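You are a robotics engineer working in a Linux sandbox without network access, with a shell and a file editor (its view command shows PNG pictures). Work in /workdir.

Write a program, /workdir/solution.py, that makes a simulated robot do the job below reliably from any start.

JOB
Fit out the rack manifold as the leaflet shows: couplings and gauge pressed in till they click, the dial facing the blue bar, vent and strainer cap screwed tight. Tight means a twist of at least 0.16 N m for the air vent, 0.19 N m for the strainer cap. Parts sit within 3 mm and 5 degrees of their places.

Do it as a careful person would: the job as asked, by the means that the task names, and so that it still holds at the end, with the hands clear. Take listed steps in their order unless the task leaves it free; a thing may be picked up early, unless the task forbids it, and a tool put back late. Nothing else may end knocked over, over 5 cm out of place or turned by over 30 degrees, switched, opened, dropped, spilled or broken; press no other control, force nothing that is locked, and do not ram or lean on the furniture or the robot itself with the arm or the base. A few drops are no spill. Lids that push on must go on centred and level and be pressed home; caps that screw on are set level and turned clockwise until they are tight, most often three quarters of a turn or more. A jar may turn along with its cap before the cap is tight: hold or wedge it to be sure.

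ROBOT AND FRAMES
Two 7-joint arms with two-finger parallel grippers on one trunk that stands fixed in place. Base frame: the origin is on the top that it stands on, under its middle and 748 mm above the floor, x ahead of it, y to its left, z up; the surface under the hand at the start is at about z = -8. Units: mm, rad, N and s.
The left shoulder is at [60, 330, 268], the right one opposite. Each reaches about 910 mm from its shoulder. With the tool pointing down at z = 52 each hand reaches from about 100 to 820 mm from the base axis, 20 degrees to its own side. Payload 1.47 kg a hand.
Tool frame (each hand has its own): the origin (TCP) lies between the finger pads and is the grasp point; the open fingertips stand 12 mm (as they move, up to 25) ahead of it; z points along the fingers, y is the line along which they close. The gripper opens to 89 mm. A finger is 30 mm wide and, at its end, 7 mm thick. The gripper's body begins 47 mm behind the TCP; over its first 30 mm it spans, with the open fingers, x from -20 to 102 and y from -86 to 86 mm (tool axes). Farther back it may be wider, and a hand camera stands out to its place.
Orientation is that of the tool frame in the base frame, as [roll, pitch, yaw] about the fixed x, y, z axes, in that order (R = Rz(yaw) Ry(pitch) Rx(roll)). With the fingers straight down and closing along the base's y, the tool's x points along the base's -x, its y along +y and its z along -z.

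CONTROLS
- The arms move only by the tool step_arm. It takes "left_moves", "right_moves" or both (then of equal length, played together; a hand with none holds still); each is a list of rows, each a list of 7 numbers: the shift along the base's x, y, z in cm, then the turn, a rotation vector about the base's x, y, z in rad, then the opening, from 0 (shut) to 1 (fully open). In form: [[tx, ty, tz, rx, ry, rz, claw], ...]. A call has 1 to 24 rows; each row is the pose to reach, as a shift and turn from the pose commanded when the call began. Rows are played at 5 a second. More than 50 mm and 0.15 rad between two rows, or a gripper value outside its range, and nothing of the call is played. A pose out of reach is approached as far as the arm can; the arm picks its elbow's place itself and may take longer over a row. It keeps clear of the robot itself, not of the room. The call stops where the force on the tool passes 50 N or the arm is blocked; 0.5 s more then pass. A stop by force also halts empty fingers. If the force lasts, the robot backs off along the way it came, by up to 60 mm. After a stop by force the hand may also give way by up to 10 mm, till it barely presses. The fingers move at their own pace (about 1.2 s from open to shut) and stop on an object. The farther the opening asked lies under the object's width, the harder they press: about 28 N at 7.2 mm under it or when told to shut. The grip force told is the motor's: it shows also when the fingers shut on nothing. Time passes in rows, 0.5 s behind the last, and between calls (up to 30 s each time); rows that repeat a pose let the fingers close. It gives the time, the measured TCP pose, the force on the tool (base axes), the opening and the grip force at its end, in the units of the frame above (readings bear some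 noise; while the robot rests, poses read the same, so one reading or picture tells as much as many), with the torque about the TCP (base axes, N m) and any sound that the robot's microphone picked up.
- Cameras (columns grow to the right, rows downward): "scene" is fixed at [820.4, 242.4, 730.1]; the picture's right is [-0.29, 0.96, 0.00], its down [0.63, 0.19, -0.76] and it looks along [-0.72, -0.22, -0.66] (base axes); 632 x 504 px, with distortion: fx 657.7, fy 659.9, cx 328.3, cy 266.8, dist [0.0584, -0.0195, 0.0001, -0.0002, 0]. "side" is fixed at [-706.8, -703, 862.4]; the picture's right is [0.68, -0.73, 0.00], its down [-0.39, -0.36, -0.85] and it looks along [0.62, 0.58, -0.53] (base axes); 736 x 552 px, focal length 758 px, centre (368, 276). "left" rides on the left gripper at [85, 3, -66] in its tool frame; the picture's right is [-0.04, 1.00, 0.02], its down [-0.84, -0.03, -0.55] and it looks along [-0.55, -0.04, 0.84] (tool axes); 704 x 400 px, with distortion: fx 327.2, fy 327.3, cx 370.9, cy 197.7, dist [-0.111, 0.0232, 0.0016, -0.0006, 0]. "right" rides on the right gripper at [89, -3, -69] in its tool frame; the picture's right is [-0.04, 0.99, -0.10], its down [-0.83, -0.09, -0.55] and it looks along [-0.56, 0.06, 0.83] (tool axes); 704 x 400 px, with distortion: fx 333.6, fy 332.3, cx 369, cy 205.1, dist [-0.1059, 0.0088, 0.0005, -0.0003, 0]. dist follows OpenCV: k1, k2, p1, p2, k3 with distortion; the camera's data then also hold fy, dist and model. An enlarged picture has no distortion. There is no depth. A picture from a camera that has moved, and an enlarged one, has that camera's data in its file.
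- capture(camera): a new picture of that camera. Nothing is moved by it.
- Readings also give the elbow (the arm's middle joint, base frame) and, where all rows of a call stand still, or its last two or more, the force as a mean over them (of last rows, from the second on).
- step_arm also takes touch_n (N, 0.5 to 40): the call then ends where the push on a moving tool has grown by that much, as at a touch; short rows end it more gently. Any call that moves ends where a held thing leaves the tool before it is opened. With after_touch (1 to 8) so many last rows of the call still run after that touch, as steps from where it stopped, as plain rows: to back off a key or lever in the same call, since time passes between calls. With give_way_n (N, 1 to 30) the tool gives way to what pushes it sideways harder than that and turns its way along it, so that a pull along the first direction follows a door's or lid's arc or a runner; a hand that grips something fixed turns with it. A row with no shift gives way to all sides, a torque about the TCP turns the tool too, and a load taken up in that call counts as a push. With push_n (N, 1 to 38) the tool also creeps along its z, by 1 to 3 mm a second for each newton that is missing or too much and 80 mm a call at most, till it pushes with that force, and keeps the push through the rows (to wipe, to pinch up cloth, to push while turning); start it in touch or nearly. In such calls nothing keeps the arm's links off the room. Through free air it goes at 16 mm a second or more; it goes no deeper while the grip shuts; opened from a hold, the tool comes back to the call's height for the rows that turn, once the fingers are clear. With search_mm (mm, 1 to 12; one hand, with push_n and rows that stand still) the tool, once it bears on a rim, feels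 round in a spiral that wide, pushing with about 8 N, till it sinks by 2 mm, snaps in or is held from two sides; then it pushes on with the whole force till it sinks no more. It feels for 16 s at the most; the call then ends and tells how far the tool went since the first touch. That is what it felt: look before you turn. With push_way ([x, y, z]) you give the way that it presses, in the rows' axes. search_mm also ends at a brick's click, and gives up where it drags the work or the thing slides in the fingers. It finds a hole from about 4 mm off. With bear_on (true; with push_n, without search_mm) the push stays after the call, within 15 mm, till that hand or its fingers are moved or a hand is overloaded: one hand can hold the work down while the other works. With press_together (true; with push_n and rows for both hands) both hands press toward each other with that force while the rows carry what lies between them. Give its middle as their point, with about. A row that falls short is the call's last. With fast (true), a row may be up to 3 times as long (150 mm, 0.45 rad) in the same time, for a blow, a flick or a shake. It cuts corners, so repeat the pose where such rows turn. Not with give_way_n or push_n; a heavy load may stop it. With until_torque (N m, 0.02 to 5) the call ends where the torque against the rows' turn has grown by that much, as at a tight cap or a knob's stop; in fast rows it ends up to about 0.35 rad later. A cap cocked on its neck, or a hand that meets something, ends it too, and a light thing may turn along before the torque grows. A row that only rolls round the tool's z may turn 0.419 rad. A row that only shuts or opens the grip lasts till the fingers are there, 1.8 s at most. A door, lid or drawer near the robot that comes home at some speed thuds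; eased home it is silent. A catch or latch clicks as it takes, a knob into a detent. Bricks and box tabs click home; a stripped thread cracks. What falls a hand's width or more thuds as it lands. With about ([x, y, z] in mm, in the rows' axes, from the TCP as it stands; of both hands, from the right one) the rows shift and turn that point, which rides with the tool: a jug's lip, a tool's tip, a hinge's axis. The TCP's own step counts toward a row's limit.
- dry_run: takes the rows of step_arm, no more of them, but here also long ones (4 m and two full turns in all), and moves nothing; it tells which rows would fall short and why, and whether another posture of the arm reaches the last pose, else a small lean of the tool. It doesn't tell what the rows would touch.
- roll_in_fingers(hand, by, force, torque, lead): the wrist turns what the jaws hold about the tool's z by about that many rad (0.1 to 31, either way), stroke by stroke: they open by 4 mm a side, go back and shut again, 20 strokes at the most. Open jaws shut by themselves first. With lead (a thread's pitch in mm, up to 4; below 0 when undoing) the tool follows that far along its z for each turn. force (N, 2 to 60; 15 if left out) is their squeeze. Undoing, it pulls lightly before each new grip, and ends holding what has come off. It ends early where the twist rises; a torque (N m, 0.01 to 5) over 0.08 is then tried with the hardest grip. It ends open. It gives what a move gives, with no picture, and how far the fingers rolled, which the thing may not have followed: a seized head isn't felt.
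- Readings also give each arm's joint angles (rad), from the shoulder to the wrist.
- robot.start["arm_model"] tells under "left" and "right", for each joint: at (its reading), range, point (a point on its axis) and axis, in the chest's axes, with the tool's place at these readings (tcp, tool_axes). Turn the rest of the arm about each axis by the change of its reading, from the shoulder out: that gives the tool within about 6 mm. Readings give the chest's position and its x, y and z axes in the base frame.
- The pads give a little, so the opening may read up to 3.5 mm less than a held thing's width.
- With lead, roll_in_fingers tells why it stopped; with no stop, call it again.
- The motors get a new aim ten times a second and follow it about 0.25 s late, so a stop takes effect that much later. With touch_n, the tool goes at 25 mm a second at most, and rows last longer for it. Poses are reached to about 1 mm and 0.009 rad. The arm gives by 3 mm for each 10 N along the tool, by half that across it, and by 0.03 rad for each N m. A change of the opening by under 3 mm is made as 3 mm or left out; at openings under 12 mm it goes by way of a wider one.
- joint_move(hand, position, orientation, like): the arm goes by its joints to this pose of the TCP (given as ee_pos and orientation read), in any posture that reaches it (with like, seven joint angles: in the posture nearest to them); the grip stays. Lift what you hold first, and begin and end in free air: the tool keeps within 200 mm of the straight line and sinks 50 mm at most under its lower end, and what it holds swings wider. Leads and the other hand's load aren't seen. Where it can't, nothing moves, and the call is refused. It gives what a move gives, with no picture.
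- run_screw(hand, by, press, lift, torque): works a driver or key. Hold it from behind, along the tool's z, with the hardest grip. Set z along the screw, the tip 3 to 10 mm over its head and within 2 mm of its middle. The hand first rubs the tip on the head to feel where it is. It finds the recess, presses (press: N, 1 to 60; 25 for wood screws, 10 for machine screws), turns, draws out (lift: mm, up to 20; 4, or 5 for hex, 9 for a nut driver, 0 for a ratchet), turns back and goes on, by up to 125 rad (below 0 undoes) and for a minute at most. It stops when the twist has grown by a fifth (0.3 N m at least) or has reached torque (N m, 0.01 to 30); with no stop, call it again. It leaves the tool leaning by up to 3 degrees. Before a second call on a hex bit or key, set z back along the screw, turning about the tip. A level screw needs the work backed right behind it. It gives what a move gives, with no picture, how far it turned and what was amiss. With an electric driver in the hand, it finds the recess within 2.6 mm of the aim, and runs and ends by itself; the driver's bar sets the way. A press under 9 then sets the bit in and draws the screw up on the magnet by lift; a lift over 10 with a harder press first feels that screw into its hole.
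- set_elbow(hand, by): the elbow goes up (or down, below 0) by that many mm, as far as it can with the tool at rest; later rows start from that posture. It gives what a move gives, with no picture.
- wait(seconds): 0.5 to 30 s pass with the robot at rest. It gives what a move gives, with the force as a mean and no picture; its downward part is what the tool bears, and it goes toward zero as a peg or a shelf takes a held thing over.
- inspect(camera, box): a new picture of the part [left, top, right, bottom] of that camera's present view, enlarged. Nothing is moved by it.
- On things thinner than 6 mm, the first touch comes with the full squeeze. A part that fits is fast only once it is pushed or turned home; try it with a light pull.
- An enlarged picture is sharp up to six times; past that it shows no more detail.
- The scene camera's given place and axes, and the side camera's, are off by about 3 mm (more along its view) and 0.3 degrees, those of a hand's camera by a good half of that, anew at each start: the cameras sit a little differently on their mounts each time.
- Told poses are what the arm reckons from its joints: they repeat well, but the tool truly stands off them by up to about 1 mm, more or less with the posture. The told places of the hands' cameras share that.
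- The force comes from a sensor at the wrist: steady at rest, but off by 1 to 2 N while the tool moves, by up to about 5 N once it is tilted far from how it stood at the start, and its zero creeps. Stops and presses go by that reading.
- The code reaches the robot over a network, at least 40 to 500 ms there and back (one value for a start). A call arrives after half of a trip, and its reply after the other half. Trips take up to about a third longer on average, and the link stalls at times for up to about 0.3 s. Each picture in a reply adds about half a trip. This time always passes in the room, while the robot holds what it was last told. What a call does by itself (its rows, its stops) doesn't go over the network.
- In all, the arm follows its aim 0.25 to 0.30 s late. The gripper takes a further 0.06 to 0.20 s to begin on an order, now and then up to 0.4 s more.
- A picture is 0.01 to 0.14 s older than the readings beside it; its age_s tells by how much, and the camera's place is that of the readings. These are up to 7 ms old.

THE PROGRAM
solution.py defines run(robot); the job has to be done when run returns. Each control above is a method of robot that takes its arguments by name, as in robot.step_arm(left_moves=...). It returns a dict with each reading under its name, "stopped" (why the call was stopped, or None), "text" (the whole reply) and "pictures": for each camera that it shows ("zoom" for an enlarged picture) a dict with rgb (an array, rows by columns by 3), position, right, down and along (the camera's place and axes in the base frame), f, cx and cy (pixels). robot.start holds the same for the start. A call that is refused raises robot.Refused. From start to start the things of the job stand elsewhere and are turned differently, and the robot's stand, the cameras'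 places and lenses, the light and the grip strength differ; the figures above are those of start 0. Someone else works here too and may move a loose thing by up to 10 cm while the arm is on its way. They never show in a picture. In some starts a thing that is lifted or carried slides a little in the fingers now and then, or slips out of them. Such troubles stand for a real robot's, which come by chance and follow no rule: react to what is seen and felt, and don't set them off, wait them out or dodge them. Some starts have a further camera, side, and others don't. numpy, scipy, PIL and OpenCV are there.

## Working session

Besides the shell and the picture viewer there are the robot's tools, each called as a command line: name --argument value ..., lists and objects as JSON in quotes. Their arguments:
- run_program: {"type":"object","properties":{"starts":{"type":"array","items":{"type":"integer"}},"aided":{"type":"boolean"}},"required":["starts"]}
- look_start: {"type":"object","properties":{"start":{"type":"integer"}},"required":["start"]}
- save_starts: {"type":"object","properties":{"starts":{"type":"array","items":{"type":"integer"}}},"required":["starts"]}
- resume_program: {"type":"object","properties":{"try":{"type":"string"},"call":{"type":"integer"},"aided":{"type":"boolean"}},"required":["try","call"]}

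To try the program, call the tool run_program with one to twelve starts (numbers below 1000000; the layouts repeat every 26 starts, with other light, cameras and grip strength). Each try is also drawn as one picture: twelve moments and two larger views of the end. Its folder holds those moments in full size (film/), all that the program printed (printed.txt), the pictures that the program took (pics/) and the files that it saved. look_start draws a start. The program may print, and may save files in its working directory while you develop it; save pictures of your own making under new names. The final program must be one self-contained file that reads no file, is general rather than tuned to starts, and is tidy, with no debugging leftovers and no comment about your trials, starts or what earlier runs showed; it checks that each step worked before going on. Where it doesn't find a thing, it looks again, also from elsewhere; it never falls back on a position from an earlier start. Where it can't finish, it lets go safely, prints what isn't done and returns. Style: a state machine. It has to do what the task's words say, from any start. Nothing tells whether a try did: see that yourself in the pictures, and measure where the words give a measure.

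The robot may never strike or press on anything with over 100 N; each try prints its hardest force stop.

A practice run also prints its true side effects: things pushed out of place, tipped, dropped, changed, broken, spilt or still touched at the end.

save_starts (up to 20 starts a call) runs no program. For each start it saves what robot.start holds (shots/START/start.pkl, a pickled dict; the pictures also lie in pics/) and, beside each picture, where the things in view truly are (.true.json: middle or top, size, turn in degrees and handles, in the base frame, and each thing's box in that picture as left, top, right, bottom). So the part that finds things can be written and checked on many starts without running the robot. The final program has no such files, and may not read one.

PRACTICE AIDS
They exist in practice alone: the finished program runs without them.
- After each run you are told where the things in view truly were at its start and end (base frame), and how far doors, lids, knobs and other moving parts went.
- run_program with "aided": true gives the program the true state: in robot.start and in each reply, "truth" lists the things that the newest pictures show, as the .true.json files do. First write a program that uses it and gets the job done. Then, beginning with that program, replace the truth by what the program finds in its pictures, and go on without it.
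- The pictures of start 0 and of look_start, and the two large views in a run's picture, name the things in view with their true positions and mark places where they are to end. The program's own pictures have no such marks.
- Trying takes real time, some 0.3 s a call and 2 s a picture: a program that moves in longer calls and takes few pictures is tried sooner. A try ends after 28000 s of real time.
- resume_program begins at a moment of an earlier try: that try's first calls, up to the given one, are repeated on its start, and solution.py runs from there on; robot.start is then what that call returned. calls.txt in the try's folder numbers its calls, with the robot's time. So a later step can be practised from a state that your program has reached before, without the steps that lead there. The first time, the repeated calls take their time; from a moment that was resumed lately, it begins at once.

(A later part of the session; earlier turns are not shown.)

run_program --starts '[30000,30001,30002,30003,30004,30005,30006,30007,30008,30009,30010,30011]'

```text
start 30000: the program ran to its end; ended at 1142 s after 560 calls; force stops 0; side effects: none; picture: runs/053_start30000/film.png
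truly, at the start (base frame, mm): mesh strainer middle [162.0, -595.0, 22.0], turned -172.0 degrees; blue port coupling middle [154.0, 67.0, 9.0], turned -32.0 degrees; blue port coupling middle [194.0, -276.0, 9.0], turned -77.0 degrees; blue port coupling middle [387.0, -56.0, 9.0], turned -100.0 degrees; red port coupling middle [28.0, -161.0, 9.0], turned 148.0 degrees; red port coupling middle [216.0, 179.0, 9.0], turned -140.0 degrees; red port coupling middle [421.0, 41.0, 9.0], turned -122.0 degrees; strainer cap middle [173.0, -470.0, 10.0], turned 108.0 degrees; air vent middle [460.0, -535.0, 11.0], turned 103.0 degrees; push-in gauge middle [367.0, -469.0, 8.0], turned -94.0 degrees; manifold leaflet middle [580.0, -201.0, 139.0], turned -101.0 degrees
truly, at the end (base frame, mm): mesh strainer middle [250.0, -302.0, 72.0], turned -43.0 degrees; blue port coupling middle [257.0, -231.0, 77.0], turned 154.0 degrees; blue port coupling middle [264.0, -178.0, 77.0], turned 174.0 degrees; blue port coupling middle [269.0, -126.0, 77.0], turned 59.0 degrees; red port coupling middle [326.0, -186.0, 77.0], turned -164.0 degrees; red port coupling middle [320.0, -238.0, 77.0], turned 17.0 degrees; red port coupling middle [332.0, -134.0, 78.0], turned 44.0 degrees; strainer cap middle [249.0, -302.0, 90.0], turned -96.0 degrees; air vent middle [241.0, -373.0, 79.0], turned -152.0 degrees; push-in gauge middle [308.0, -347.0, 89.0], turned -97.0 degrees

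start 30001: the program ran to its end; ended at 1290 s after 596 calls; force stops 1, the hardest at 50 N; side effects: none; picture: runs/053_start30001/film.png
truly, at the start (base frame, mm): mesh strainer middle [200.0, -514.0, 18.0], turned 42.0 degrees; blue port coupling middle [335.0, 0.0, 5.0], turned 1.0 degrees; blue port coupling middle [415.0, 137.0, 5.0], turned 157.0 degrees; blue port coupling middle [208.0, -149.0, 5.0], turned -95.0 degrees; red port coupling middle [185.0, 244.0, 5.0], turned -77.0 degrees; red port coupling middle [458.0, 32.0, 5.0], turned -53.0 degrees; red port coupling middle [157.0, 73.0, 5.0], turned -164.0 degrees; strainer cap middle [460.0, -441.0, 6.0], turned 100.0 degrees; air vent middle [397.0, -287.0, 7.0], turned -130.0 degrees; push-in gauge middle [350.0, -604.0, 4.0], turned -11.0 degrees; manifold leaflet middle [623.0, -285.0, 124.0], turned -89.0 degrees; thread tape roll middle [692.0, 145.0, 2.0], turned -82.0 degrees
truly, at the end (base frame, mm): mesh strainer middle [295.0, -238.0, 66.0], turned 138.0 degrees; blue port coupling middle [295.0, -169.0, 71.0], turned 156.0 degrees; blue port coupling middle [296.0, -67.0, 71.0], turned -159.0 degrees; blue port coupling middle [296.0, -118.0, 71.0], turned 179.0 degrees; red port coupling middle [356.0, -169.0, 72.0], turned -70.0 degrees; red port coupling middle [357.0, -67.0, 71.0], turned 70.0 degrees; red port coupling middle [357.0, -118.0, 71.0], turned -33.0 degrees; strainer cap middle [295.0, -238.0, 84.0], turned -104.0 degrees; air vent middle [295.0, -308.0, 73.0], turned -142.0 degrees; push-in gauge middle [357.0, -276.0, 83.0], turned -90.0 degrees

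start 30002: the program ran to its end; ended at 1440 s after 777 calls; force stops 0; side effects: none; picture: runs/053_start30002/film.png
truly, at the start (base frame, mm): mesh strainer middle [368.0, -75.0, 18.0], turned 142.0 degrees; blue port coupling middle [218.0, -28.0, 5.0], turned 8.0 degrees; blue port coupling middle [159.0, -106.0, 5.0], turned -59.0 degrees; blue port coupling middle [26.0, 124.0, 5.0], turned -86.0 degrees; red port coupling middle [322.0, -331.0, 5.0], turned 82.0 degrees; red port coupling middle [180.0, 168.0, 5.0], turned 131.0 degrees; red port coupling middle [78.0, -108.0, 5.0], turned 12.0 degrees; strainer cap middle [280.0, 60.0, 6.0], turned -101.0 degrees; air vent middle [523.0, -279.0, 7.0], turned -62.0 degrees; push-in gauge middle [186.0, -213.0, 4.0], turned 115.0 degrees; manifold leaflet middle [557.0, 7.0, 123.0], turned -54.0 degrees
truly, at the end (base frame, mm): mesh strainer middle [337.0, -249.0, 69.0], turned 135.0 degrees; blue port coupling middle [291.0, -192.0, 75.0], turned -20.0 degrees; blue port coupling middle [258.0, -150.0, 75.0], turned -30.0 degrees; blue port coupling middle [225.0, -107.0, 75.0], turned -163.0 degrees; red port coupling middle [309.0, -109.0, 75.0], turned -29.0 degrees; red port coupling middle [275.0, -67.0, 75.0], turned -7.0 degrees; red port coupling middle [342.0, -152.0, 75.0], turned -74.0 degrees; strainer cap middle [338.0, -250.0, 88.0], turned 102.0 degrees; air vent middle [952.0, -314.0, 7.0], turned 35.0 degrees; push-in gauge middle [186.0, -213.0, 4.0], turned 115.0 degrees
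Not done: vent (the air vent was not found)
Not done: gauge (not reached)

start 30003: the program ran to its end; ended at 1255 s after 579 calls; force stops 0; side effects: none; picture: runs/053_start30003/film.png
truly, at the start (base frame, mm): mesh strainer middle [416.0, -531.0, 20.0], turned 156.0 degrees; blue port coupling middle [197.0, -56.0, 7.0], turned 43.0 degrees; blue port coupling middle [264.0, -401.0, 7.0], turned 123.0 degrees; blue port coupling middle [119.0, -23.0, 7.0], turned 67.0 degrees; red port coupling middle [415.0, 278.0, 7.0], turned -62.0 degrees; red port coupling middle [164.0, -130.0, 7.0], turned 169.0 degrees; red port coupling middle [423.0, 156.0, 7.0], turned 76.0 degrees; strainer cap middle [124.0, 91.0, 8.0], turned 91.0 degrees; air vent middle [416.0, -347.0, 9.0], turned 161.0 degrees; push-in gauge middle [185.0, -266.0, 6.0], turned 171.0 degrees; manifold leaflet middle [568.0, -198.0, 121.0], turned -86.0 degrees; thread tape roll middle [651.0, 174.0, 3.0], turned -54.0 degrees
truly, at the end (base frame, mm): mesh strainer middle [301.0, -220.0, 71.0], turned -152.0 degrees; blue port coupling middle [283.0, -41.0, 77.0], turned -158.0 degrees; blue port coupling middle [294.0, -148.0, 76.0], turned -59.0 degrees; blue port coupling middle [289.0, -94.0, 76.0], turned -152.0 degrees; red port coupling middle [358.0, -141.0, 77.0], turned -160.0 degrees; red port coupling middle [353.0, -87.0, 77.0], turned -156.0 degrees; red port coupling middle [347.0, -34.0, 76.0], turned -150.0 degrees; strainer cap middle [302.0, -220.0, 90.0], turned -119.0 degrees; air vent middle [310.0, -293.0, 79.0], turned 92.0 degrees; push-in gauge middle [371.0, -252.0, 89.0], turned -84.0 degrees

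start 30004: the program ran to its end; ended at 1257 s after 611 calls; force stops 0; side effects: none; picture: runs/053_start30004/film.png
truly, at the start (base frame, mm): mesh strainer middle [165.0, -204.0, 16.0], turned 114.0 degrees; blue port coupling middle [120.0, 71.0, 3.0], turned 153.0 degrees; blue port coupling middle [263.0, 164.0, 3.0], turned 79.0 degrees; blue port coupling middle [106.0, -14.0, 3.0], turned 46.0 degrees; red port coupling middle [319.0, 253.0, 3.0], turned 46.0 degrees; red port coupling middle [269.0, 379.0, 3.0], turned 96.0 degrees; red port coupling middle [39.0, 236.0, 3.0], turned 109.0 degrees; strainer cap middle [97.0, -213.0, 4.0], turned -113.0 degrees; air vent middle [200.0, -343.0, 5.0], turned -55.0 degrees; push-in gauge middle [62.0, -134.0, 2.0], turned -7.0 degrees; manifold leaflet middle [481.0, -8.0, 128.0], turned -95.0 degrees; thread tape roll middle [577.0, 299.0, -1.0], turned -106.0 degrees
truly, at the end (base frame, mm): mesh strainer middle [199.0, -157.0, 64.0], turned 119.0 degrees; blue port coupling middle [192.0, -88.0, 69.0], turned 20.0 degrees; blue port coupling middle [188.0, -37.0, 69.0], turned -130.0 degrees; blue port coupling middle [184.0, 13.0, 69.0], turned 130.0 degrees; red port coupling middle [244.0, 18.0, 70.0], turned 53.0 degrees; red port coupling middle [249.0, -32.0, 69.0], turned -40.0 degrees; red port coupling middle [254.0, -82.0, 70.0], turned -63.0 degrees; strainer cap middle [200.0, -157.0, 82.0], turned -37.0 degrees; air vent middle [206.0, -226.0, 71.0], turned -21.0 degrees; push-in gauge middle [264.0, -188.0, 81.0], turned -85.0 degrees

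start 30005: the program ran to its end; ended at 1362 s after 608 calls; force stops 0; side effects: none; picture: runs/053_start30005/film.png
truly, at the start (base frame, mm): mesh strainer middle [248.0, -501.0, 15.0], turned -40.0 degrees; blue port coupling middle [149.0, -299.0, 2.0], turned 89.0 degrees; blue port coupling middle [397.0, -302.0, 2.0], turned -132.0 degrees; blue port coupling middle [400.0, -367.0, 2.0], turned 173.0 degrees; red port coupling middle [425.0, -152.0, 2.0], turned 101.0 degrees; red port coupling middle [314.0, -147.0, 2.0], turned -95.0 degrees; red port coupling middle [199.0, 97.0, 2.0], turned -6.0 degrees; strainer cap middle [178.0, -546.0, 3.0], turned -36.0 degrees; air vent middle [432.0, -569.0, 4.0], turned -6.0 degrees; push-in gauge middle [119.0, -449.0, 1.0], turned 126.0 degrees; manifold leaflet middle [564.0, -286.0, 114.0], turned -99.0 degrees; thread tape roll middle [630.0, 26.0, -1.0], turned 108.0 degrees
truly, at the end (base frame, mm): mesh strainer middle [263.0, -371.0, 63.0], turned 0.0 degrees; blue port coupling middle [269.0, -302.0, 68.0], turned 11.0 degrees; blue port coupling middle [277.0, -200.0, 68.0], turned 174.0 degrees; blue port coupling middle [273.0, -251.0, 68.0], turned 130.0 degrees; red port coupling middle [330.0, -307.0, 68.0], turned -169.0 degrees; red port coupling middle [338.0, -205.0, 68.0], turned 61.0 degrees; red port coupling middle [334.0, -255.0, 70.0], turned -52.0 degrees; strainer cap middle [264.0, -372.0, 81.0], turned 123.0 degrees; air vent middle [258.0, -441.0, 70.0], turned 175.0 degrees; push-in gauge middle [323.0, -414.0, 80.0], turned -94.0 degrees

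start 30006: the program ran to its end; ended at 1208 s after 535 calls; force stops 0; side effects: none; picture: runs/053_start30006/film.png
truly, at the start (base frame, mm): mesh strainer middle [214.0, -336.0, 23.0], turned -82.0 degrees; blue port coupling middle [180.0, -13.0, 10.0], turned 120.0 degrees; blue port coupling middle [379.0, -28.0, 10.0], turned 130.0 degrees; blue port coupling middle [425.0, -175.0, 10.0], turned -139.0 degrees; red port coupling middle [182.0, -232.0, 10.0], turned -58.0 degrees; red port coupling middle [435.0, -100.0, 10.0], turned -122.0 degrees; red port coupling middle [449.0, -332.0, 10.0], turned -53.0 degrees; strainer cap middle [262.0, -577.0, 11.0], turned 56.0 degrees; air vent middle [312.0, -681.0, 12.0], turned 170.0 degrees; push-in gauge middle [429.0, -657.0, 9.0], turned 78.0 degrees; manifold leaflet middle [594.0, -234.0, 134.0], turned -85.0 degrees; parts carton middle [583.0, 253.0, 41.0], turned -88.0 degrees; thread tape roll middle [694.0, 133.0, 7.0], turned -105.0 degrees
truly, at the end (base frame, mm): mesh strainer middle [304.0, -316.0, 71.0], turned -56.0 degrees; blue port coupling middle [294.0, -196.0, 76.0], turned 157.0 degrees; blue port coupling middle [291.0, -145.0, 76.0], turned -177.0 degrees; blue port coupling middle [297.0, -247.0, 76.0], turned 155.0 degrees; red port coupling middle [352.0, -141.0, 76.0], turned 180.0 degrees; red port coupling middle [355.0, -192.0, 76.0], turned -23.0 degrees; red port coupling middle [359.0, -243.0, 76.0], turned 164.0 degrees; strainer cap middle [303.0, -317.0, 89.0], turned 60.0 degrees; air vent middle [308.0, -386.0, 78.0], turned 136.0 degrees; push-in gauge middle [367.0, -349.0, 88.0], turned -86.0 degrees

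start 30007: the program ran to its end; ended at 1479 s after 622 calls; force stops 1, the hardest at 50 N; side effects: none; picture: runs/053_start30007/film.png
truly, at the start (base frame, mm): mesh strainer middle [388.0, -427.0, 18.0], turned -28.0 degrees; blue port coupling middle [430.0, -33.0, 5.0], turned -51.0 degrees; blue port coupling middle [366.0, -345.0, 5.0], turned -110.0 degrees; blue port coupling middle [106.0, -199.0, 5.0], turned 61.0 degrees; red port coupling middle [302.0, -112.0, 5.0], turned 25.0 degrees; red port coupling middle [489.0, -177.0, 5.0], turned 44.0 degrees; red port coupling middle [179.0, 59.0, 5.0], turned -142.0 degrees; strainer cap middle [156.0, -434.0, 6.0], turned 127.0 degrees; air vent middle [57.0, -547.0, 7.0], turned 69.0 degrees; push-in gauge middle [153.0, -649.0, 4.0], turned -79.0 degrees; thread tape roll middle [650.0, 40.0, 2.0], turned -125.0 degrees; parts carton middle [637.0, 188.0, 36.0], turned -139.0 degrees
truly, at the end (base frame, mm): mesh strainer middle [227.0, -358.0, 66.0], turned -101.0 degrees; blue port coupling middle [246.0, -187.0, 71.0], turned 127.0 degrees; blue port coupling middle [240.0, -238.0, 71.0], turned 148.0 degrees; blue port coupling middle [234.0, -289.0, 72.0], turned 4.0 degrees; red port coupling middle [295.0, -295.0, 72.0], turned -61.0 degrees; red port coupling middle [307.0, -194.0, 71.0], turned 14.0 degrees; red port coupling middle [301.0, -245.0, 71.0], turned -29.0 degrees; strainer cap middle [227.0, -358.0, 84.0], turned -154.0 degrees; air vent middle [219.0, -428.0, 73.0], turned 103.0 degrees; push-in gauge middle [284.0, -402.0, 83.0], turned -96.0 degrees

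start 30008: the program ran to its end; ended at 1224 s after 588 calls; force stops 0; side effects: none; picture: runs/053_start30008/film.png
truly, at the start (base frame, mm): mesh strainer middle [191.0, -48.0, 15.0], turned -98.0 degrees; blue port coupling middle [171.0, 164.0, 2.0], turned -173.0 degrees; blue port coupling middle [416.0, -10.0, 2.0], turned 157.0 degrees; blue port coupling middle [96.0, -111.0, 2.0], turned 36.0 degrees; red port coupling middle [422.0, -141.0, 2.0], turned 160.0 degrees; red port coupling middle [504.0, 142.0, 2.0], turned 99.0 degrees; red port coupling middle [136.0, -245.0, 2.0], turned 163.0 degrees; strainer cap middle [174.0, -588.0, 3.0], turned -108.0 degrees; air vent middle [63.0, -226.0, 4.0], turned -133.0 degrees; push-in gauge middle [323.0, -465.0, 30.0], turned 102.0 degrees; manifold leaflet middle [575.0, -264.0, 127.0], turned -101.0 degrees
truly, at the end (base frame, mm): mesh strainer middle [238.0, -274.0, 64.0], turned -111.0 degrees; blue port coupling middle [253.0, -151.0, 69.0], turned 81.0 degrees; blue port coupling middle [247.0, -203.0, 70.0], turned 175.0 degrees; blue port coupling middle [259.0, -100.0, 69.0], turned -164.0 degrees; red port coupling middle [315.0, -159.0, 69.0], turned 169.0 degrees; red port coupling middle [321.0, -107.0, 69.0], turned 16.0 degrees; red port coupling middle [308.0, -211.0, 69.0], turned -172.0 degrees; strainer cap middle [238.0, -274.0, 82.0], turned 53.0 degrees; air vent middle [229.0, -344.0, 71.0], turned -176.0 degrees; push-in gauge middle [296.0, -319.0, 81.0], turned -97.0 degrees

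start 30009: the program ran to its end; ended at 1512 s after 615 calls; force stops 0; side effects: none; picture: runs/053_start30009/film.png
truly, at the start (base frame, mm): mesh strainer middle [261.0, -516.0, 15.0], turned -140.0 degrees; blue port coupling middle [416.0, -174.0, 2.0], turned 127.0 degrees; blue port coupling middle [411.0, -112.0, 2.0], turned 173.0 degrees; blue port coupling middle [170.0, -270.0, 2.0], turned 11.0 degrees; red port coupling middle [167.0, 27.0, 2.0], turned 88.0 degrees; red port coupling middle [436.0, -344.0, 2.0], turned 35.0 degrees; red port coupling middle [252.0, -155.0, 2.0], turned -131.0 degrees; strainer cap middle [190.0, -447.0, 3.0], turned 72.0 degrees; air vent middle [239.0, -605.0, 4.0], turned 37.0 degrees; push-in gauge middle [171.0, -386.0, 2.0], turned -112.0 degrees; thread tape roll middle [708.0, 62.0, -1.0], turned -121.0 degrees; parts carton middle [641.0, 229.0, 35.0], turned -39.0 degrees; manifold leaflet middle [616.0, -351.0, 114.0], turned -96.0 degrees
truly, at the end (base frame, mm): mesh strainer middle [306.0, -364.0, 65.0], turned -118.0 degrees; blue port coupling middle [305.0, -240.0, 70.0], turned -39.0 degrees; blue port coupling middle [305.0, -188.0, 70.0], turned -180.0 degrees; blue port coupling middle [305.0, -293.0, 71.0], turned -20.0 degrees; red port coupling middle [368.0, -187.0, 70.0], turned 46.0 degrees; red port coupling middle [368.0, -239.0, 70.0], turned 88.0 degrees; red port coupling middle [369.0, -292.0, 70.0], turned 173.0 degrees; strainer cap middle [307.0, -364.0, 83.0], turned 120.0 degrees; air vent middle [308.0, -436.0, 72.0], turned -64.0 degrees; push-in gauge middle [371.0, -402.0, 82.0], turned -90.0 degrees

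start 30010: the program ran to its end; ended at 1227 s after 511 calls; force stops 1, the hardest at 50 N; side effects: none; picture: runs/053_start30010/film.png
truly, at the start (base frame, mm): mesh strainer middle [334.0, -57.0, 18.0], turned -132.0 degrees; blue port coupling middle [606.0, 111.0, 4.0], turned 4.0 degrees; blue port coupling middle [585.0, 214.0, 4.0], turned 148.0 degrees; blue port coupling middle [429.0, 101.0, 4.0], turned 26.0 degrees; red port coupling middle [750.0, -104.0, 4.0], turned -15.0 degrees; red port coupling middle [869.0, 115.0, 4.0], turned -79.0 degrees; red port coupling middle [770.0, 123.0, 4.0], turned 119.0 degrees; strainer cap middle [316.0, 82.0, 5.0], turned -46.0 degrees; air vent middle [552.0, -109.0, 7.0], turned -76.0 degrees; push-in gauge middle [315.0, 198.0, 4.0], turned -115.0 degrees; manifold leaflet middle [582.0, -261.0, 117.0], turned 178.0 degrees
truly, at the end (base frame, mm): mesh strainer middle [464.0, 22.0, 66.0], turned -111.0 degrees; blue port coupling middle [586.0, 17.0, 71.0], turned 85.0 degrees; blue port coupling middle [638.0, 16.0, 71.0], turned 64.0 degrees; blue port coupling middle [534.0, 19.0, 72.0], turned 88.0 degrees; red port coupling middle [635.0, -46.0, 71.0], turned -136.0 degrees; red port coupling middle [532.0, -42.0, 72.0], turned -148.0 degrees; red port coupling middle [584.0, -45.0, 72.0], turned 64.0 degrees; strainer cap middle [464.0, 22.0, 84.0], turned -112.0 degrees; air vent middle [394.0, 24.0, 74.0], turned 38.0 degrees; push-in gauge middle [424.0, -39.0, 83.0], turned 178.0 degrees

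start 30011: the program ran to its end; ended at 1393 s after 660 calls; force stops 0; side effects: none; picture: runs/053_start30011/film.png
truly, at the start (base frame, mm): mesh strainer middle [584.0, -295.0, 20.0], turned -136.0 degrees; blue port coupling middle [121.0, -13.0, 7.0], turned -143.0 degrees; blue port coupling middle [213.0, 109.0, 7.0], turned -1.0 degrees; blue port coupling middle [319.0, -29.0, 7.0], turned 12.0 degrees; red port coupling middle [146.0, 180.0, 7.0], turned 116.0 degrees; red port coupling middle [265.0, 48.0, 7.0], turned -55.0 degrees; red port coupling middle [157.0, -203.0, 7.0], turned 45.0 degrees; strainer cap middle [365.0, -426.0, 7.0], turned 55.0 degrees; air vent middle [220.0, -288.0, 9.0], turned -62.0 degrees; push-in gauge middle [320.0, -292.0, 6.0], turned -166.0 degrees; manifold leaflet middle [529.0, -38.0, 124.0], turned -56.0 degrees
truly, at the end (base frame, mm): mesh strainer middle [290.0, -180.0, 68.0], turned -97.0 degrees; blue port coupling middle [246.0, -126.0, 73.0], turned -152.0 degrees; blue port coupling middle [182.0, -48.0, 73.0], turned 130.0 degrees; blue port coupling middle [214.0, -86.0, 73.0], turned -87.0 degrees; red port coupling middle [261.0, -48.0, 73.0], turned -164.0 degrees; red port coupling middle [228.0, -9.0, 73.0], turned 63.0 degrees; red port coupling middle [293.0, -87.0, 73.0], turned -177.0 degrees; strainer cap middle [291.0, -180.0, 85.0], turned 7.0 degrees; air vent middle [335.0, -233.0, 75.0], turned -133.0 degrees; push-in gauge middle [362.0, -169.0, 85.0], turned -51.0 degrees
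```

View /workdir/runs/053_start30002/film.png

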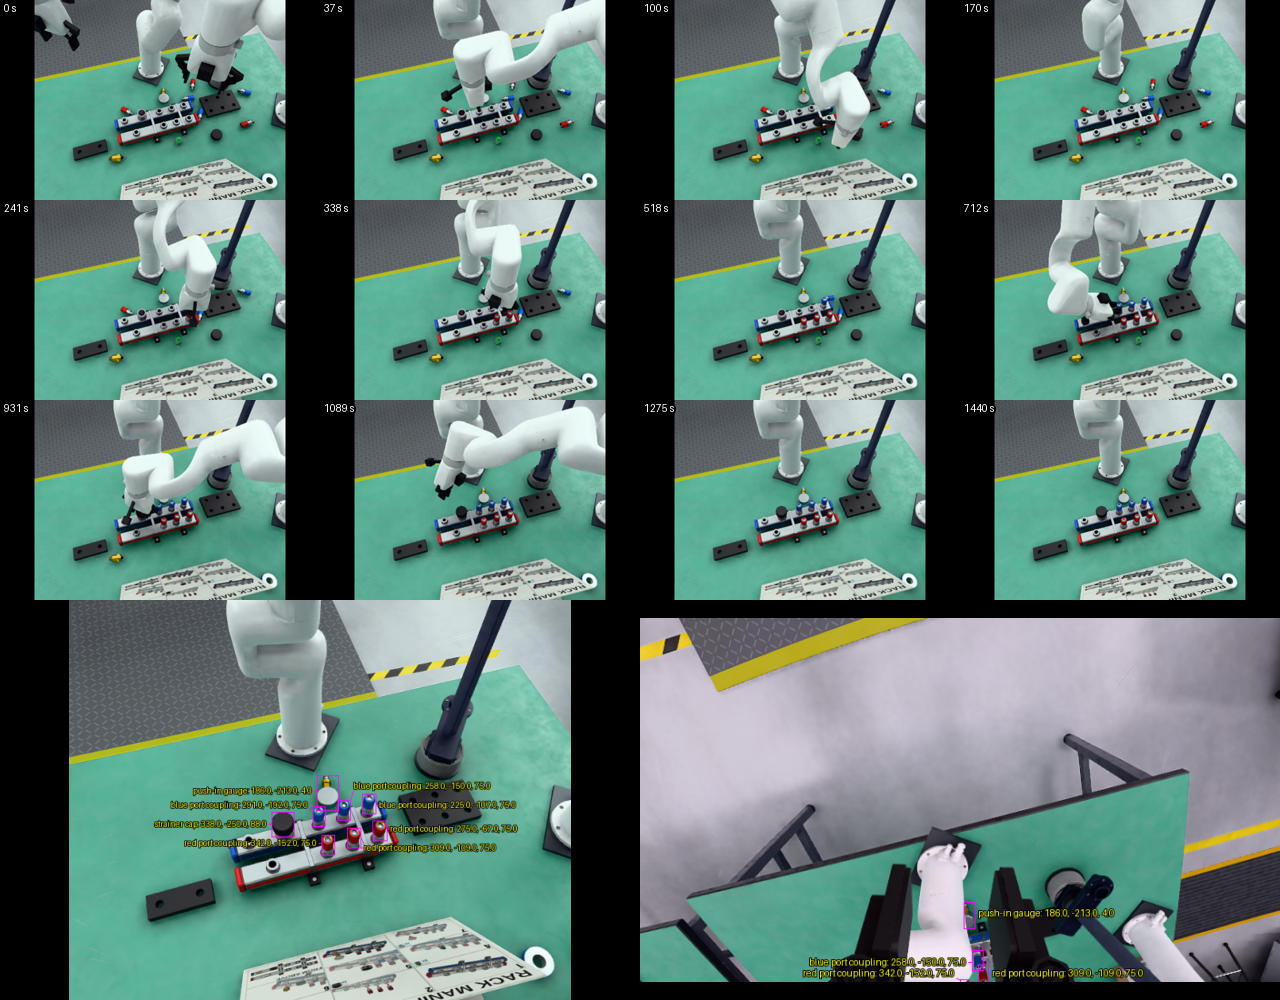

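```bash
cd /workdir && for d in runs/053_*; do echo "$d: slips $(grep -c 'left the tool' $d/calls.txt) thuds $(grep -c thud $d/calls.txt) printed $(wc -c < $d/printed.txt)"; done; grep -n "left the tool\|thud" runs/053_start30002/calls.txt | cut -c1-300; ls runs/053_start30002 runs/053_start30002/film; ls runs/053_start30002/pics | tail -40
```

```text
runs/053_start30000: slips 0 thuds 0 printed 0
runs/053_start30001: slips 0 thuds 0 printed 0
runs/053_start30002: slips 0 thuds 0 printed 74
runs/053_start30003: slips 0 thuds 0 printed 0
runs/053_start30004: slips 0 thuds 0 printed 0
runs/053_start30005: slips 0 thuds 0 printed 0
runs/053_start30006: slips 0 thuds 0 printed 0
runs/053_start30007: slips 0 thuds 0 printed 0
runs/053_start30008: slips 0 thuds 0 printed 0
runs/053_start30009: slips 0 thuds 0 printed 0
runs/053_start30010: slips 0 thuds 0 printed 0
runs/053_start30011: slips 0 thuds 0 printed 0
runs/053_start30002:
calls.txt
film
film.png
pics
printed.txt
solution.py

runs/053_start30002/film:
00_0s.png
01_37s.png
02_100s.png
03_170s.png
04_241s.png
05_338s.png
06_518s.png
07_712s.png
08_931s.png
09_1089s.png
10_1275s.png
11_1440s.png
761_right.json
761_right.png
763_right.json
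763_right.png
765_right.json
765_right.png
767_right.json
767_right.png
769_right.json
769_right.png
777_left.json
777_left.png
783_left.json
783_left.png
788_left.json
788_left.png
791_left.json
791_left.png
798_right.json
798_right.png
803_left.json
803_left.png
805_left.json
805_left.png
807_left.json
807_left.png
813_right.json
813_right.png
815_right.json
815_right.png
817_right.json
817_right.png
821_right.json
821_right.png
823_right.json
823_right.png
830_left.json
830_left.png
832_left.json
832_left.png
```

```bash
cd /workdir && head -3 runs/053_start30002/calls.txt | cut -c1-300; awk '{print}' runs/053_start30002/calls.txt | sed -n 470,640p | cut -c1-170
```

```text
1 1.4 s step_arm
2 2.7 s step_arm
3 2.7 s capture
470 903.3 s step_arm
471 905.3 s step_arm
472 908.5 s step_arm
473 910.3 s step_arm
474 918.1 s step_arm
475 920.1 s step_arm
476 923.2 s step_arm
477 924.8 s step_arm
478 927.2 s step_arm
479 929.2 s step_arm
480 930.8 s step_arm
481 932.2 s step_arm
482 934.8 s step_arm
483 937.2 s joint_move
484 937.2 s capture
485 938.6 s step_arm
486 941.8 s step_arm
487 943.5 s step_arm
488 945.5 s step_arm
489 946.7 s step_arm
490 948.5 s step_arm
491 950.1 s step_arm
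492 951.6 s joint_move
493 951.6 s capture
494 953.7 s joint_move
495 953.8 s capture
496 957.0 s joint_move
497 958.7 s joint_move
498 960.3 s joint_move
499 962.7 s joint_move
500 964.7 s joint_move
501 966.9 s joint_move
502 967.0 s capture
503 970.1 s joint_move
504 970.1 s capture
505 973.0 s joint_move
506 973.1 s capture
507 977.0 s joint_move
508 980.2 s joint_move
509 980.3 s capture
510 983.8 s joint_move
511 986.9 s joint_move
512 987.0 s capture
513 988.8 s joint_move
514 988.9 s capture
515 991.8 s joint_move
516 991.9 s capture
517 994.6 s joint_move
518 994.6 s capture
519 997.7 s joint_move
520 1000.4 s joint_move
521 1003.0 s joint_move
522 1006.1 s joint_move
523 1006.1 s capture
524 1008.4 s joint_move
525 1008.4 s capture
526 1010.8 s joint_move
527 1010.8 s capture
528 1013.1 s joint_move
529 1015.5 s joint_move
530 1018.8 s joint_move
531 1021.5 s joint_move
532 1024.3 s joint_move
533 1024.3 s capture
534 1027.0 s joint_move
535 1027.0 s capture
536 1029.7 s joint_move
537 1029.8 s capture
538 1033.0 s joint_move
539 1034.9 s joint_move
540 1035.0 s capture
541 1038.5 s joint_move
542 1038.5 s capture
543 1041.6 s joint_move
544 1043.4 s joint_move
545 1045.3 s joint_move
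546 1047.8 s joint_move
547 1049.6 s joint_move
548 1051.2 s joint_move
549 1051.3 s capture
550 1053.9 s joint_move
551 1054.0 s capture
552 1056.4 s joint_move
553 1059.3 s joint_move
554 1061.5 s joint_move
555 1061.5 s capture
556 1063.5 s joint_move
557 1063.6 s capture
558 1065.6 s joint_move
559 1065.6 s capture
560 1067.6 s joint_move
561 1067.6 s capture
562 1070.5 s joint_move
563 1070.6 s capture
564 1073.7 s joint_move
565 1073.8 s capture
566 1076.9 s joint_move
567 1079.2 s joint_move
568 1081.2 s joint_move
569 1083.6 s joint_move
570 1085.4 s joint_move
571 1087.1 s joint_move
572 1089.0 s joint_move
573 1089.0 s capture
574 1092.1 s joint_move
575 1094.0 s joint_move
576 1095.8 s joint_move
577 1097.8 s joint_move
578 1097.8 s capture
579 1100.7 s joint_move
580 1102.7 s joint_move
581 1104.0 s joint_move
582 1104.9 s joint_move
583 1105.0 s capture
584 1108.6 s joint_move
585 1110.3 s joint_move
586 1110.3 s capture
587 1112.6 s joint_move
588 1114.3 s joint_move
589 1116.0 s joint_move
590 1117.6 s joint_move
591 1120.2 s joint_move
592 1122.9 s joint_move
593 1122.9 s capture
594 1125.6 s joint_move
595 1127.4 s joint_move
596 1129.9 s joint_move
597 1132.2 s joint_move
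598 1132.3 s capture
599 1135.2 s joint_move
600 1135.2 s capture
601 1137.7 s joint_move
602 1137.8 s capture
603 1140.8 s joint_move
604 1143.2 s joint_move
605 1146.5 s joint_move
606 1149.2 s joint_move
607 1151.2 s joint_move
608 1151.2 s capture
609 1153.1 s joint_move
610 1153.2 s capture
611 1156.7 s joint_move
612 1156.8 s capture
613 1160.0 s joint_move
614 1162.5 s joint_move
615 1162.6 s capture
616 1165.8 s joint_move
617 1165.8 s capture
618 1169.1 s joint_move
619 1171.7 s joint_move
620 1173.6 s joint_move
621 1176.1 s joint_move
622 1178.5 s joint_move
623 1180.8 s joint_move
624 1180.8 s capture
625 1184.3 s joint_move
626 1184.4 s capture
627 1187.0 s joint_move
628 1189.8 s joint_move
629 1191.9 s joint_move
630 1191.9 s capture
631 1194.0 s joint_move
632 1194.0 s capture
633 1196.0 s joint_move
634 1196.0 s capture
635 1198.1 s joint_move
636 1198.2 s capture
637 1200.2 s joint_move
638 1200.3 s capture
639 1202.7 s joint_move
640 1202.8 s capture
```

```bash
cd /workdir && cat src/90_job.py
```

```text
# ----------------------------------------------------------------------------
# The job
# ----------------------------------------------------------------------------
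MOST_ATTEMPTS = 36  # fresh plans and setbacks together, for each step


class Job:
    """A state machine: each state is a method that returns the next state."""

    def __init__(self, robot):
        self.rig = Rig(robot)
        self.room = Room(self.rig)
        self.scout = Scout(self.rig, self.room)
        self.tactics = Tactics(self.rig, self.room)
        self.handler = Handler(self.rig, self.room, self.scout)
        self.done = set()
        self.attempts = dict.fromkeys((None, *STEPS), 0)
        self.setbacks = {}  # the last one of each step
        self.port = None  # of the present step
        self.part = None  # that is being worked on
        self.is_home = False  # whether that part has clicked home already
        self.is_fast = False  # whether it has stayed in its port at a pull
        self.plan = None
        self.to_move_early = []

    def run(self):
        state = self.survey
        while state:
            DBG.log("STATE", state.__name__, self.port)  #DBG
            try:
                state = state()
            except Setback as setback:
                DBG.log("SETBACK", type(setback).__name__, setback)  #DBG
                self.setbacks[self.port] = setback
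                self.attempts[self.port] += 1
                hopeless = self.attempts[self.port] > MOST_ATTEMPTS + 4
                state = None if state == self.finish else self.finish if hopeless else self.recover
        for port in STEPS:
            if port not in self.done:
                print(f"Not done: {port} ({self.setbacks.get(port, 'not reached')})")

    def survey(self):
        for hand in HANDS:
            self.rig.jaws[hand] = 0
            self.rig.rise(hand, max(0, 380 - self.rig.height(hand)))
        self.scout.survey()
        return self.feel_bench

    def feel_bench(self):
        """Touches the bench with each hand, since pictures tell its height only roughly."""
        errors = []
        for hand in sorted(HANDS, key=self.rig.height):
            with suppress(NoWay):
                errors.append(self.handler.touch_bench(self.go(self.tactics.touches(hand))))
        errors = [error for error in errors if error is not None]
        if errors:
            self.scout.calibrate(self.room.manifold.raised(np.mean(errors)), height_doubt=0.05)
        self.to_move_early = [part for part in self.room.loose if self.tactics.will_be_hemmed_in(part)]
        DBG.note("room", numbers=self.room.manifold.numbers, corr=self.rig.corrections, tones=self.rig.bench_tones)  #DBG
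        return self.choose

    def choose(self):
        """Settles the next step, and the part and the grip for it."""
        DBG.checkpoint(self)  #DBG
        room = self.room
        ports = [port for port in STEPS if port not in self.done and self.attempts[port] < MOST_ATTEMPTS
                 and (port != "cap" or "strainer" in self.done)]
        if not ports:
            return self.finish
        self.port, self.is_home, self.is_fast = ports[0], False, False
        self.attempts[self.port] += 1
        if self.port in room.in_ports:
            self.part = room.in_ports[self.port]
            return self.fasten
        if not any(part.kind is STEPS[self.port] for part in room.loose):
            self.part = room.seated(self.port)
            return self.find
        self.plan = None
        self.to_move_early += [part for part in room.loose if part.is_askew and part.kind is STEPS[self.port]]
        while self.to_move_early and not self.plan:
            part = self.to_move_early.pop()
            self.plan = self.tactics.relay(part) if part in room.loose else None
        self.plan = self.plan or self.tactics.plan_for(self.port)
        if not self.plan:
            self.part = next(part for part in room.loose if part.kind is STEPS[self.port])
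            self.attempts[self.port] += MOST_ATTEMPTS // 9
            raise Misplaced(f"no hand can get at the {self.part.kind.name}")
        self.part = self.plan.part
        DBG.log("PLAN", self.part.kind.name, self.part.centre, self.part.rest, self.plan.pick.hand, self.plan.port, "cost", self.plan.cost, "z", self.plan.pick.grip.hold[:3, 2], "x", self.plan.pick.grip.hold[:3, 0], "open", self.plan.pick.opening)  #DBG
        return self.pick

    def find(self):
        """Looks for a part that is not where it was taken to be: in its port, around that place, then all over."""
        kind, room = self.part.kind, self.room
        room.forget(self.part)
        if kind is STEPS[self.port] and norm(self.part.centre - room.manifold.mouth(self.port)) < 120:
            part = room.seated(self.port, heading(self.part.pose[:3, 0]))
            if self.scout.sees_in_port(part, self.port):
                self.part = room.in_ports[self.port] = part
                return self.retake
        if not self.scout.look_for(kind, self.part.centre):
            self.attempts[self.port] += MOST_ATTEMPTS // 4
            raise Setback(f"the {kind.name} was not found")
        return self.choose

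    def pick(self):
        part, approach = self.part, self.plan.pick
        self.handler.go(approach)
        if not self.scout.sees(part, self.rig.look(approach.hand)):
            DBG.log("UNSEEN"); DBG.true_miss(part)  #DBG
            self.handler.withdraw()
            if not self.scout.sees_from_elsewhere(part):
                raise Misplaced(f"the {part.kind.name} is not where it was")
        DBG.true_miss(part)  #DBG
        pose = part.pose @ approach.grip.hold
        if norm((pose - approach.pose)[:3, 3]) > 8 or norm(turn_between(pose, approach.pose)) > 0.2:
            raise Setback(f"the {part.kind.name} has moved")
        if not self.handler.approach:
            self.handler.go(approach)
        self.handler.take(part, approach, exactly=bool(self.plan.port))
        self.handler.withdraw()
        return self.insert if self.plan.port else self.put_down

    def retake(self):
        """Takes a part out of its port again to set it in anew, unless it stays there at a light pull."""
        part, handler = self.part, self.handler
        approach = self.go(self.tactics.grasps_in_port(part, 16))
        zero = handler.grasp_in_port(part, approach)
        self.is_fast = handler.stays_in(approach.hand, zero, part.centre)
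        if self.is_fast:
            self.rig.set_jaws(approach.hand, approach.opening)
            handler.withdraw()
            return self.fasten
        handler.note_load(approach.hand, part, approach.grip)
        return self.insert if handler.withdraw(gently=True) else self.leave_in_port

    def put_down(self):
        """Lays the held part on a free place of the bench, from where it is easy to take."""
        load = self.handler.load
        rests, onward = self.tactics.rests(load.part, load.grip.rest)
        joints = self.rig.joints(load.hand)
        approach = self.go(self.tactics.put_downs(load.hand, load.part, load.grip, joints, rests, onward))
        self.handler.put_down(approach)
        self.part.pose = rests[approach.index].pose
        self.room.loose.append(self.part)
        self.handler.withdraw()
        shown = not self.part.is_askew and self.scout.sees(self.part, self.rig.look(approach.hand))
        DBG.true_miss(self.part)  #DBG
        return self.choose if shown else self.find

    def insert(self):
        load = self.handler.load
        joints = self.rig.joints(load.hand)
        approach = self.go(self.tactics.insertions(load.hand, load.part, load.grip, self.port, joints))
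        self.handler.check_load()
        self.is_home = self.handler.set_in(approach, self.tactics.depth(load.part, load.grip))
        return self.leave_in_port

    def leave_in_port(self):
        if self.handler.load:
            self.handler.let_go()
        self.part = self.room.in_ports[self.port] = self.room.seated(self.port, heading(self.part.pose[:3, 0]))
        hand = self.handler.approach.hand  #DBG
        self.handler.withdraw()
        DBG.peek(self.rig, hand, self.part)  #DBG
        return self.fasten

    def fasten(self):
        kind = self.part.kind
        if self.is_home:
            return self.step_done
        return self.screw if kind.twist else self.face_dial if kind.head else self.press if kind.travel else self.seat

    def seat(self):
        high = self.handler.seat(self.part, self.go(self.tactics.presses(self.part)))
        self.handler.withdraw()
        if high > 3:
            raise Misplaced(f"the {self.part.kind.name} stands {high:.0f} mm too high")
        return self.step_done

    def press(self):
        high = self.handler.press(self.part, self.go(self.tactics.presses(self.part)))
        self.handler.withdraw()
        if not (high < 3.5 if self.rig.clicked else self.is_fast and high < 2.2):
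            raise Misplaced(f"the {self.part.kind.name} did not click home")
        return self.step_done

    def screw(self):
        def strokes(approach):
            return np.minimum(self.tactics.free_roll(approach, self.part), 2.2)

        approaches = [way for way in self.tactics.grasps_in_port(self.part, 10)[:10] if strokes(way).sum() > 0.4]
        approach = self.go(sorted(approaches, key=lambda way: way.cost + 6 / strokes(way).sum()))
        self.handler.screw(self.part, approach, *strokes(approach))
        self.handler.withdraw()
        return self.step_done

    def face_dial(self):
        """Sees on which face of the gauge the dial is, and turns that face toward the blue bar."""
        part, handler = self.part, self.handler
        wanted = heading(-self.room.manifold.pose[:3, 1])
        for turns_made in range(5):
            if not self.scout.sees_dial_in_front(part):
                part.pose = turned(part.pose, np.pi * UP)
            angle = wrap(heading(part.pose[:3, 0]) - wanted)
            DBG.log("DIAL off", angle)  #DBG
            if turns_made and abs(angle) < 0.02:
                return self.press
            turns = self.tactics.turns_in_port(part, angle)
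            approach = self.go([way for way, _ in turns])
            angle = next(possible for way, possible in turns if way is approach)
            handler.grasp_in_port(part, approach)
            handler.roll(approach.hand, angle + turn_between(approach.pose, self.rig.pose(approach.hand))[2], 0.15)
            facing = (self.rig.pose(approach.hand) @ inverse(approach.grip.hold))[:3, 0]
            part.pose = self.room.seated(self.port, heading(facing)).pose
            self.rig.set_jaws(approach.hand, approach.opening)
            handler.withdraw()
        raise Setback("the dial does not face the blue bar")

    def step_done(self):
        part = self.part
        part.pose = shifted(part.pose, -part.kind.travel * part.scale * UP)
        DBG.peek(self.rig, min(HANDS, key=lambda hand: norm(self.rig.pose(hand)[:3, 3] - part.centre)), part)  #DBG
        self.done.add(self.port)
        return self.choose

    def recover(self):
        """Gets the hand clear after a setback."""
        handler = self.handler
        if not self.port:
            return self.survey if self.attempts[None] < 3 else self.finish
        lost = isinstance(self.setbacks[self.port], Misplaced)
        if handler.load and not handler.holds():
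            handler.forget_load()
            lost = True
        if handler.approach:
            self.tactics.failed.append(handler.approach)
            if not handler.load:
                self.rig.set_jaws(handler.approach.hand, handler.approach.opening)
            if not handler.withdraw(gently=bool(handler.load)):
                return self.leave_in_port
        return self.put_down if handler.load else self.find if lost else self.choose

    def finish(self):
        """Sets down what may still be held, and takes both hands away."""
        if self.handler.load:
            self.handler.set_down_here()
        for hand in HANDS:
            with suppress(NoWay):
                self.scout.park(hand)
        return None

    def go(self, approaches):
        """Brings a hand to the first of the approaches to which there is a clear way."""
        for approach in approaches[:5]:
            try:
                self.handler.go(approach)
            except NoWay:
                continue
            return approach
        raise NoWay("no hand can get there")


def run(robot):
    if 1: return DBG.main(Job(robot))  #DBG
    Job(robot).run()
```

```bash
cd /workdir && ls runs/053_start30002/pics | grep png | awk -F_ '$1>=520 && $1<=570' | tr '\n' ' '; cat src/80_survey.py
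```

```text
532_left.png 541_left.png 543_left.png 550_right.png 552_right.png 554_right.png 558_right.png 561_right.png 563_right.png 565_right.png 567_right.png # ----------------------------------------------------------------------------
# Looking about
# ----------------------------------------------------------------------------
FEWEST_DIAL_MARKS = 0.04
MOST_TRACES = 6  # that are examined in one search


class Misplaced(Setback):
    """A part is not where it was taken to be."""


class Scout:
    """Moves the arms, one at a time, and looks with their cameras."""

    def __init__(self, rig, room):
        self.rig, self.room = rig, room
        self.views = []  # of the survey

    def park(self, hand):
        posture = park_posture(self.rig.arms[hand])
        place = self.rig.arms[hand].chain(posture[None])[2][0, :3, 3]
        if norm(self.rig.pose(hand)[:3, 3] - place) > 30:
            Planner(self.rig, hand, self.room.solids()).travel(posture)

    def go(self, hand, posture, pose, load=None):
        """Brings one hand to a pose, with the other arm out of the way."""
        self.park(other(hand))
        hazard = None if load is None else self.room.hazard
        Planner(self.rig, hand, self.room.solids(), load=load, hazard=hazard).travel(posture, pose)

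    def look_at(self, target, distance, sights, hands=HANDS, rights=None):
        """A picture of a place, taken from the earliest of the directions `sights` that is easy to reach; or None."""
        rights = [level(angle) for angle in around(8)] if rights is None else rights
        cameras = np.array([pose_of(axes_from(-sight, right), target + distance * unit(sight))
                            for sight in sights for right in rights])
        options = []
        for hand in hands:
            planner = Planner(self.rig, hand, self.room.solids(), other_parked=True)
            poses = cameras @ inverse(self.rig.mounts[hand])
            index, postures, cost = planner.reach(poses)
            cost += 2 * (index // len(rights)) / len(sights)
            options += [(cost[k], hand, postures[k], poses[index[k]]) for k in np.argsort(cost)[:2]]
        for _, hand, posture, pose in sorted(options, key=lambda option: option[0]):
            try:
                self.go(hand, posture, pose)
            except NoWay:
                continue
            return self.rig.look(hand)
        return None

    def look_down(self, target, distance, hands=HANDS):
        inward = -unit(target * [1, 1, 0])
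        return self.look_at(target, distance, [UP + lean * inward for lean in (0, -0.3, 0.3, 0.7)], hands)

    def look_from(self, side, target, distance):
        return self.look_at(target, distance, [UP + lean * level(side) for lean in (0.6, 0.35)])

    def sees(self, part, view):
        """Whether a picture shows a loose part; if so, and if it rests plainly, its pose is taken from the picture."""
        if not view:
            return False
        sights = [(view, self.room.cover(view, []))]
        if part.is_askew:
            return (support(part, sights)[1] or 0) > 0.6
        part.doubt = np.inf
        if part not in self.room.take_in([view], part.kind):
            return False
        if part.kind is CAP and (part.rest == "lying" or is_reversed(part, sights)):
            raise Misplaced(f"the {part.kind.name} does not stand on its rim")
        return True

    def sees_from_elsewhere(self, part):
        """Whether a look from above or from some side shows a loose part."""
        for side in (None, *(self.room.manifold.numbers[3] + around(4))):
            if part not in self.room.loose:
                break
            view = self.look_down(part.centre, 230) if side is None else self.look_from(side, part.centre, 250)
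            if self.sees(part, view):
                return True
        return False

    def examine(self, kind, place):
        """Looks from all sides at a place where a lacking part may be. Gives the part, or None."""
        target = place + 30 * UP
        views = [self.look_from(side, target, 230) for side in self.room.manifold.numbers[3] + around(4)]
        views = [view for view in views + [self.look_down(target, 230)] if view]
        return self.room.note_stray(kind, place, views) if views else None

    def look_for(self, kind, place):
        """Looks for a lacking part, first around a place and then all over the bench. Tells whether it was found."""
        room = self.room
        place, lacking, examined = np.r_[place[:2], room.bench], room.lacking(kind), []
        looks = [(place, 330, None), (place, 520, None)]
        looks += [(place, 280, angle) for angle in room.manifold.numbers[3] + around(4)]
        looks += [(room.manifold.at([u, v, 0]), 380, None) for v in (-130, 130) for u in (-420, -140, 140, 420)]
        looks += [(np.array([x, y, room.bench]), 520, None) for y in (-600, 0, 600) for x in (550, 100)]
        for target, distance, side in looks if lacking else ():
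            view = self.look_down(target, distance) if side is None else self.look_from(side, target, distance)
            if not view:
                continue
            known = list(room.loose)
            spotted = [part for part in room.take_in([view], kind) if part.kind is kind and part not in known]
            traces = sorted(room.traces_of(kind, view), key=lambda trace: norm(trace - place))
            for part in spotted:
                room.forget(part)
            for rank, spot in enumerate([np.r_[part.centre[:2], room.bench] for part in spotted] + traces):
                visits = sum(norm(spot - earlier) < 45 for earlier in examined)
                if visits < 2 if rank < len(spotted) else not visits and len(examined) < MOST_TRACES:
                    examined.append(spot)
                    self.examine(kind, spot)
                if room.lacking(kind) < lacking:
                    break
            if room.lacking(kind) < lacking:
                return True
        return not lacking

    def sees_in_port(self, part, port):
        """Whether a look from above shows a part standing in its port."""
        view = self.look_down(part.centre, 210)
        # From above, the gauge is as grey as the bar under it; only the open mouth tells that it is missing.
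        if not view or (part.kind is GAUGE and see_mouth(view, self.room.manifold, port) is not None):
            return False
        DBG.log("IN PORT", patch_for(view, self.room.cover(view), part, 1.0).judge(part))  #DBG
        return patch_for(view, self.room.cover(view), part, 1.0).judge(part)[1] > 0.4

    def sees_dial_in_front(self, gauge):
        """Whether the dial is on the face that the gauge's x points to, rather than on the other."""
        marks = {}
        for side in (1, -1):
            sights = [turn(aside * UP) @ gauge.pose[:3, 0] * side + rise * UP for rise in (0.8, 1.1, 1.5)
                      for aside in (0, -0.35, 0.35)]
            view = self.look_at(gauge.at(gauge.kind.head[0]), 190, sights)
            if view:
                marks[side] = dial_marks(view, gauge)
                DBG.log("DIAL marks", side, marks[side]); DBG.true_miss(gauge); DBG.note("dial", pose=gauge.pose, side=side)  #DBG
                if marks[side] > 2 * FEWEST_DIAL_MARKS:
                    break
        if not marks:
            raise Setback("no hand gets a look at the dial")
        return marks.get(1, FEWEST_DIAL_MARKS) > marks.get(-1, FEWEST_DIAL_MARKS)

    def first_views(self):
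        """Pictures in which the manifold may show: from where the cameras stand, then from all around."""
        yield from (self.rig.look(camera) for camera in self.rig.lenses)
        for angle, radius in ((-0.5, 380), (0.5, 380), (0, 600), (-1.0, 600), (1.0, 600), (-1.6, 600), (1.6, 600)):
            view = self.look_down(radius * level(angle), 540)
            if view:
                yield view

    def calibrate(self, manifold, glimpses=None, height_doubt=20.0):
        """Settles the manifold's place, and each camera's seat and colour cast, by the pictures of the survey."""
        rig, views = self.rig, self.views
        manifold, corrections = adjust(manifold, views, glimpses or {}, height_doubt)
        self.room.set_manifold(manifold)
        rig.corrections.update(corrections)
        around_it = manifold.at(lattice([-450, -200], [450, 120], 12, 0)).reshape(-1, 3)
        for camera in corrections:
            rig.bench_tones[camera] = bench_tones([view for view in views if view.camera == camera], around_it)
        for view in views:
            view.bench_tones = rig.bench_tones[view.camera]
        DBG.log("manifold", manifold.numbers * [1, 1, 1, 57.3, 100], {c: k[:3, 3] for c, k in corrections.items()})  #DBG

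    def take_overviews(self):
        """Finds the manifold, and takes pictures from high above along it."""
        room, guesses = self.room, {}
        for view in self.first_views():
            guesses[view] = find_manifold(view, room.bench)
            scores = sorted(score for _, score in guesses.values())
            if len(scores) >= len(self.rig.lenses) and scores[-1] > (8.5 if scores[-2] > 7 else 10.3):
                break
        rough, score = max(guesses.values(), key=lambda guess: guess[1])
        if score <= 7:
            raise Setback("the manifold was not found")
        for stop in sorted(rough.at([(u, 0, 0) for u in (-370, -125, 125, 370)]), key=lambda stop: stop[1]):
            view = self.look_down(stop, 540, [HANDS[int(stop[1] < 0)]])
            if view:
                guesses[view] = find_manifold(view, room.bench)
        for view, (guess, score) in guesses.items(): DBG.log("view", view.camera, score, guess and guess.numbers)  #DBG
        best = max(guesses.values(), key=lambda guess: guess[1])[0]
        self.views = list(guesses)
        self.calibrate(best, {view: guess for view, (guess, score) in guesses.items()
                              if score > 7 and norm(guess.mouth("vent") - best.mouth("vent")) < 25})

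    def survey(self):
        """Finds the manifold, the leaflet and the parts, and calibrates the cameras on the manifold's ports."""
        room = self.room
        self.take_overviews()
        for view in self.views:
            if view.camera in HANDS:
                room.map_bench(view, room.cover(view))
        room.find_leaflet()
        room.map_unknown()
        for hand in sorted(HANDS, key=lambda hand: hand != self.views[-1].camera):
            for angle, u in zip(room.manifold.numbers[3] + around(4) + np.pi / 4, (-30, 70, -30, 70)):
                out = level(angle)
                view = self.look_at(room.manifold.at([u, 0, 60]), 230, [UP + lean * out for lean in (0.45, 0.2, 0)],
                                    [hand], [np.cross(out, UP)])
                self.views += [view] if view else []
        self.calibrate(room.manifold)
        room.take_in([view for view in self.views if view.camera in HANDS])
```

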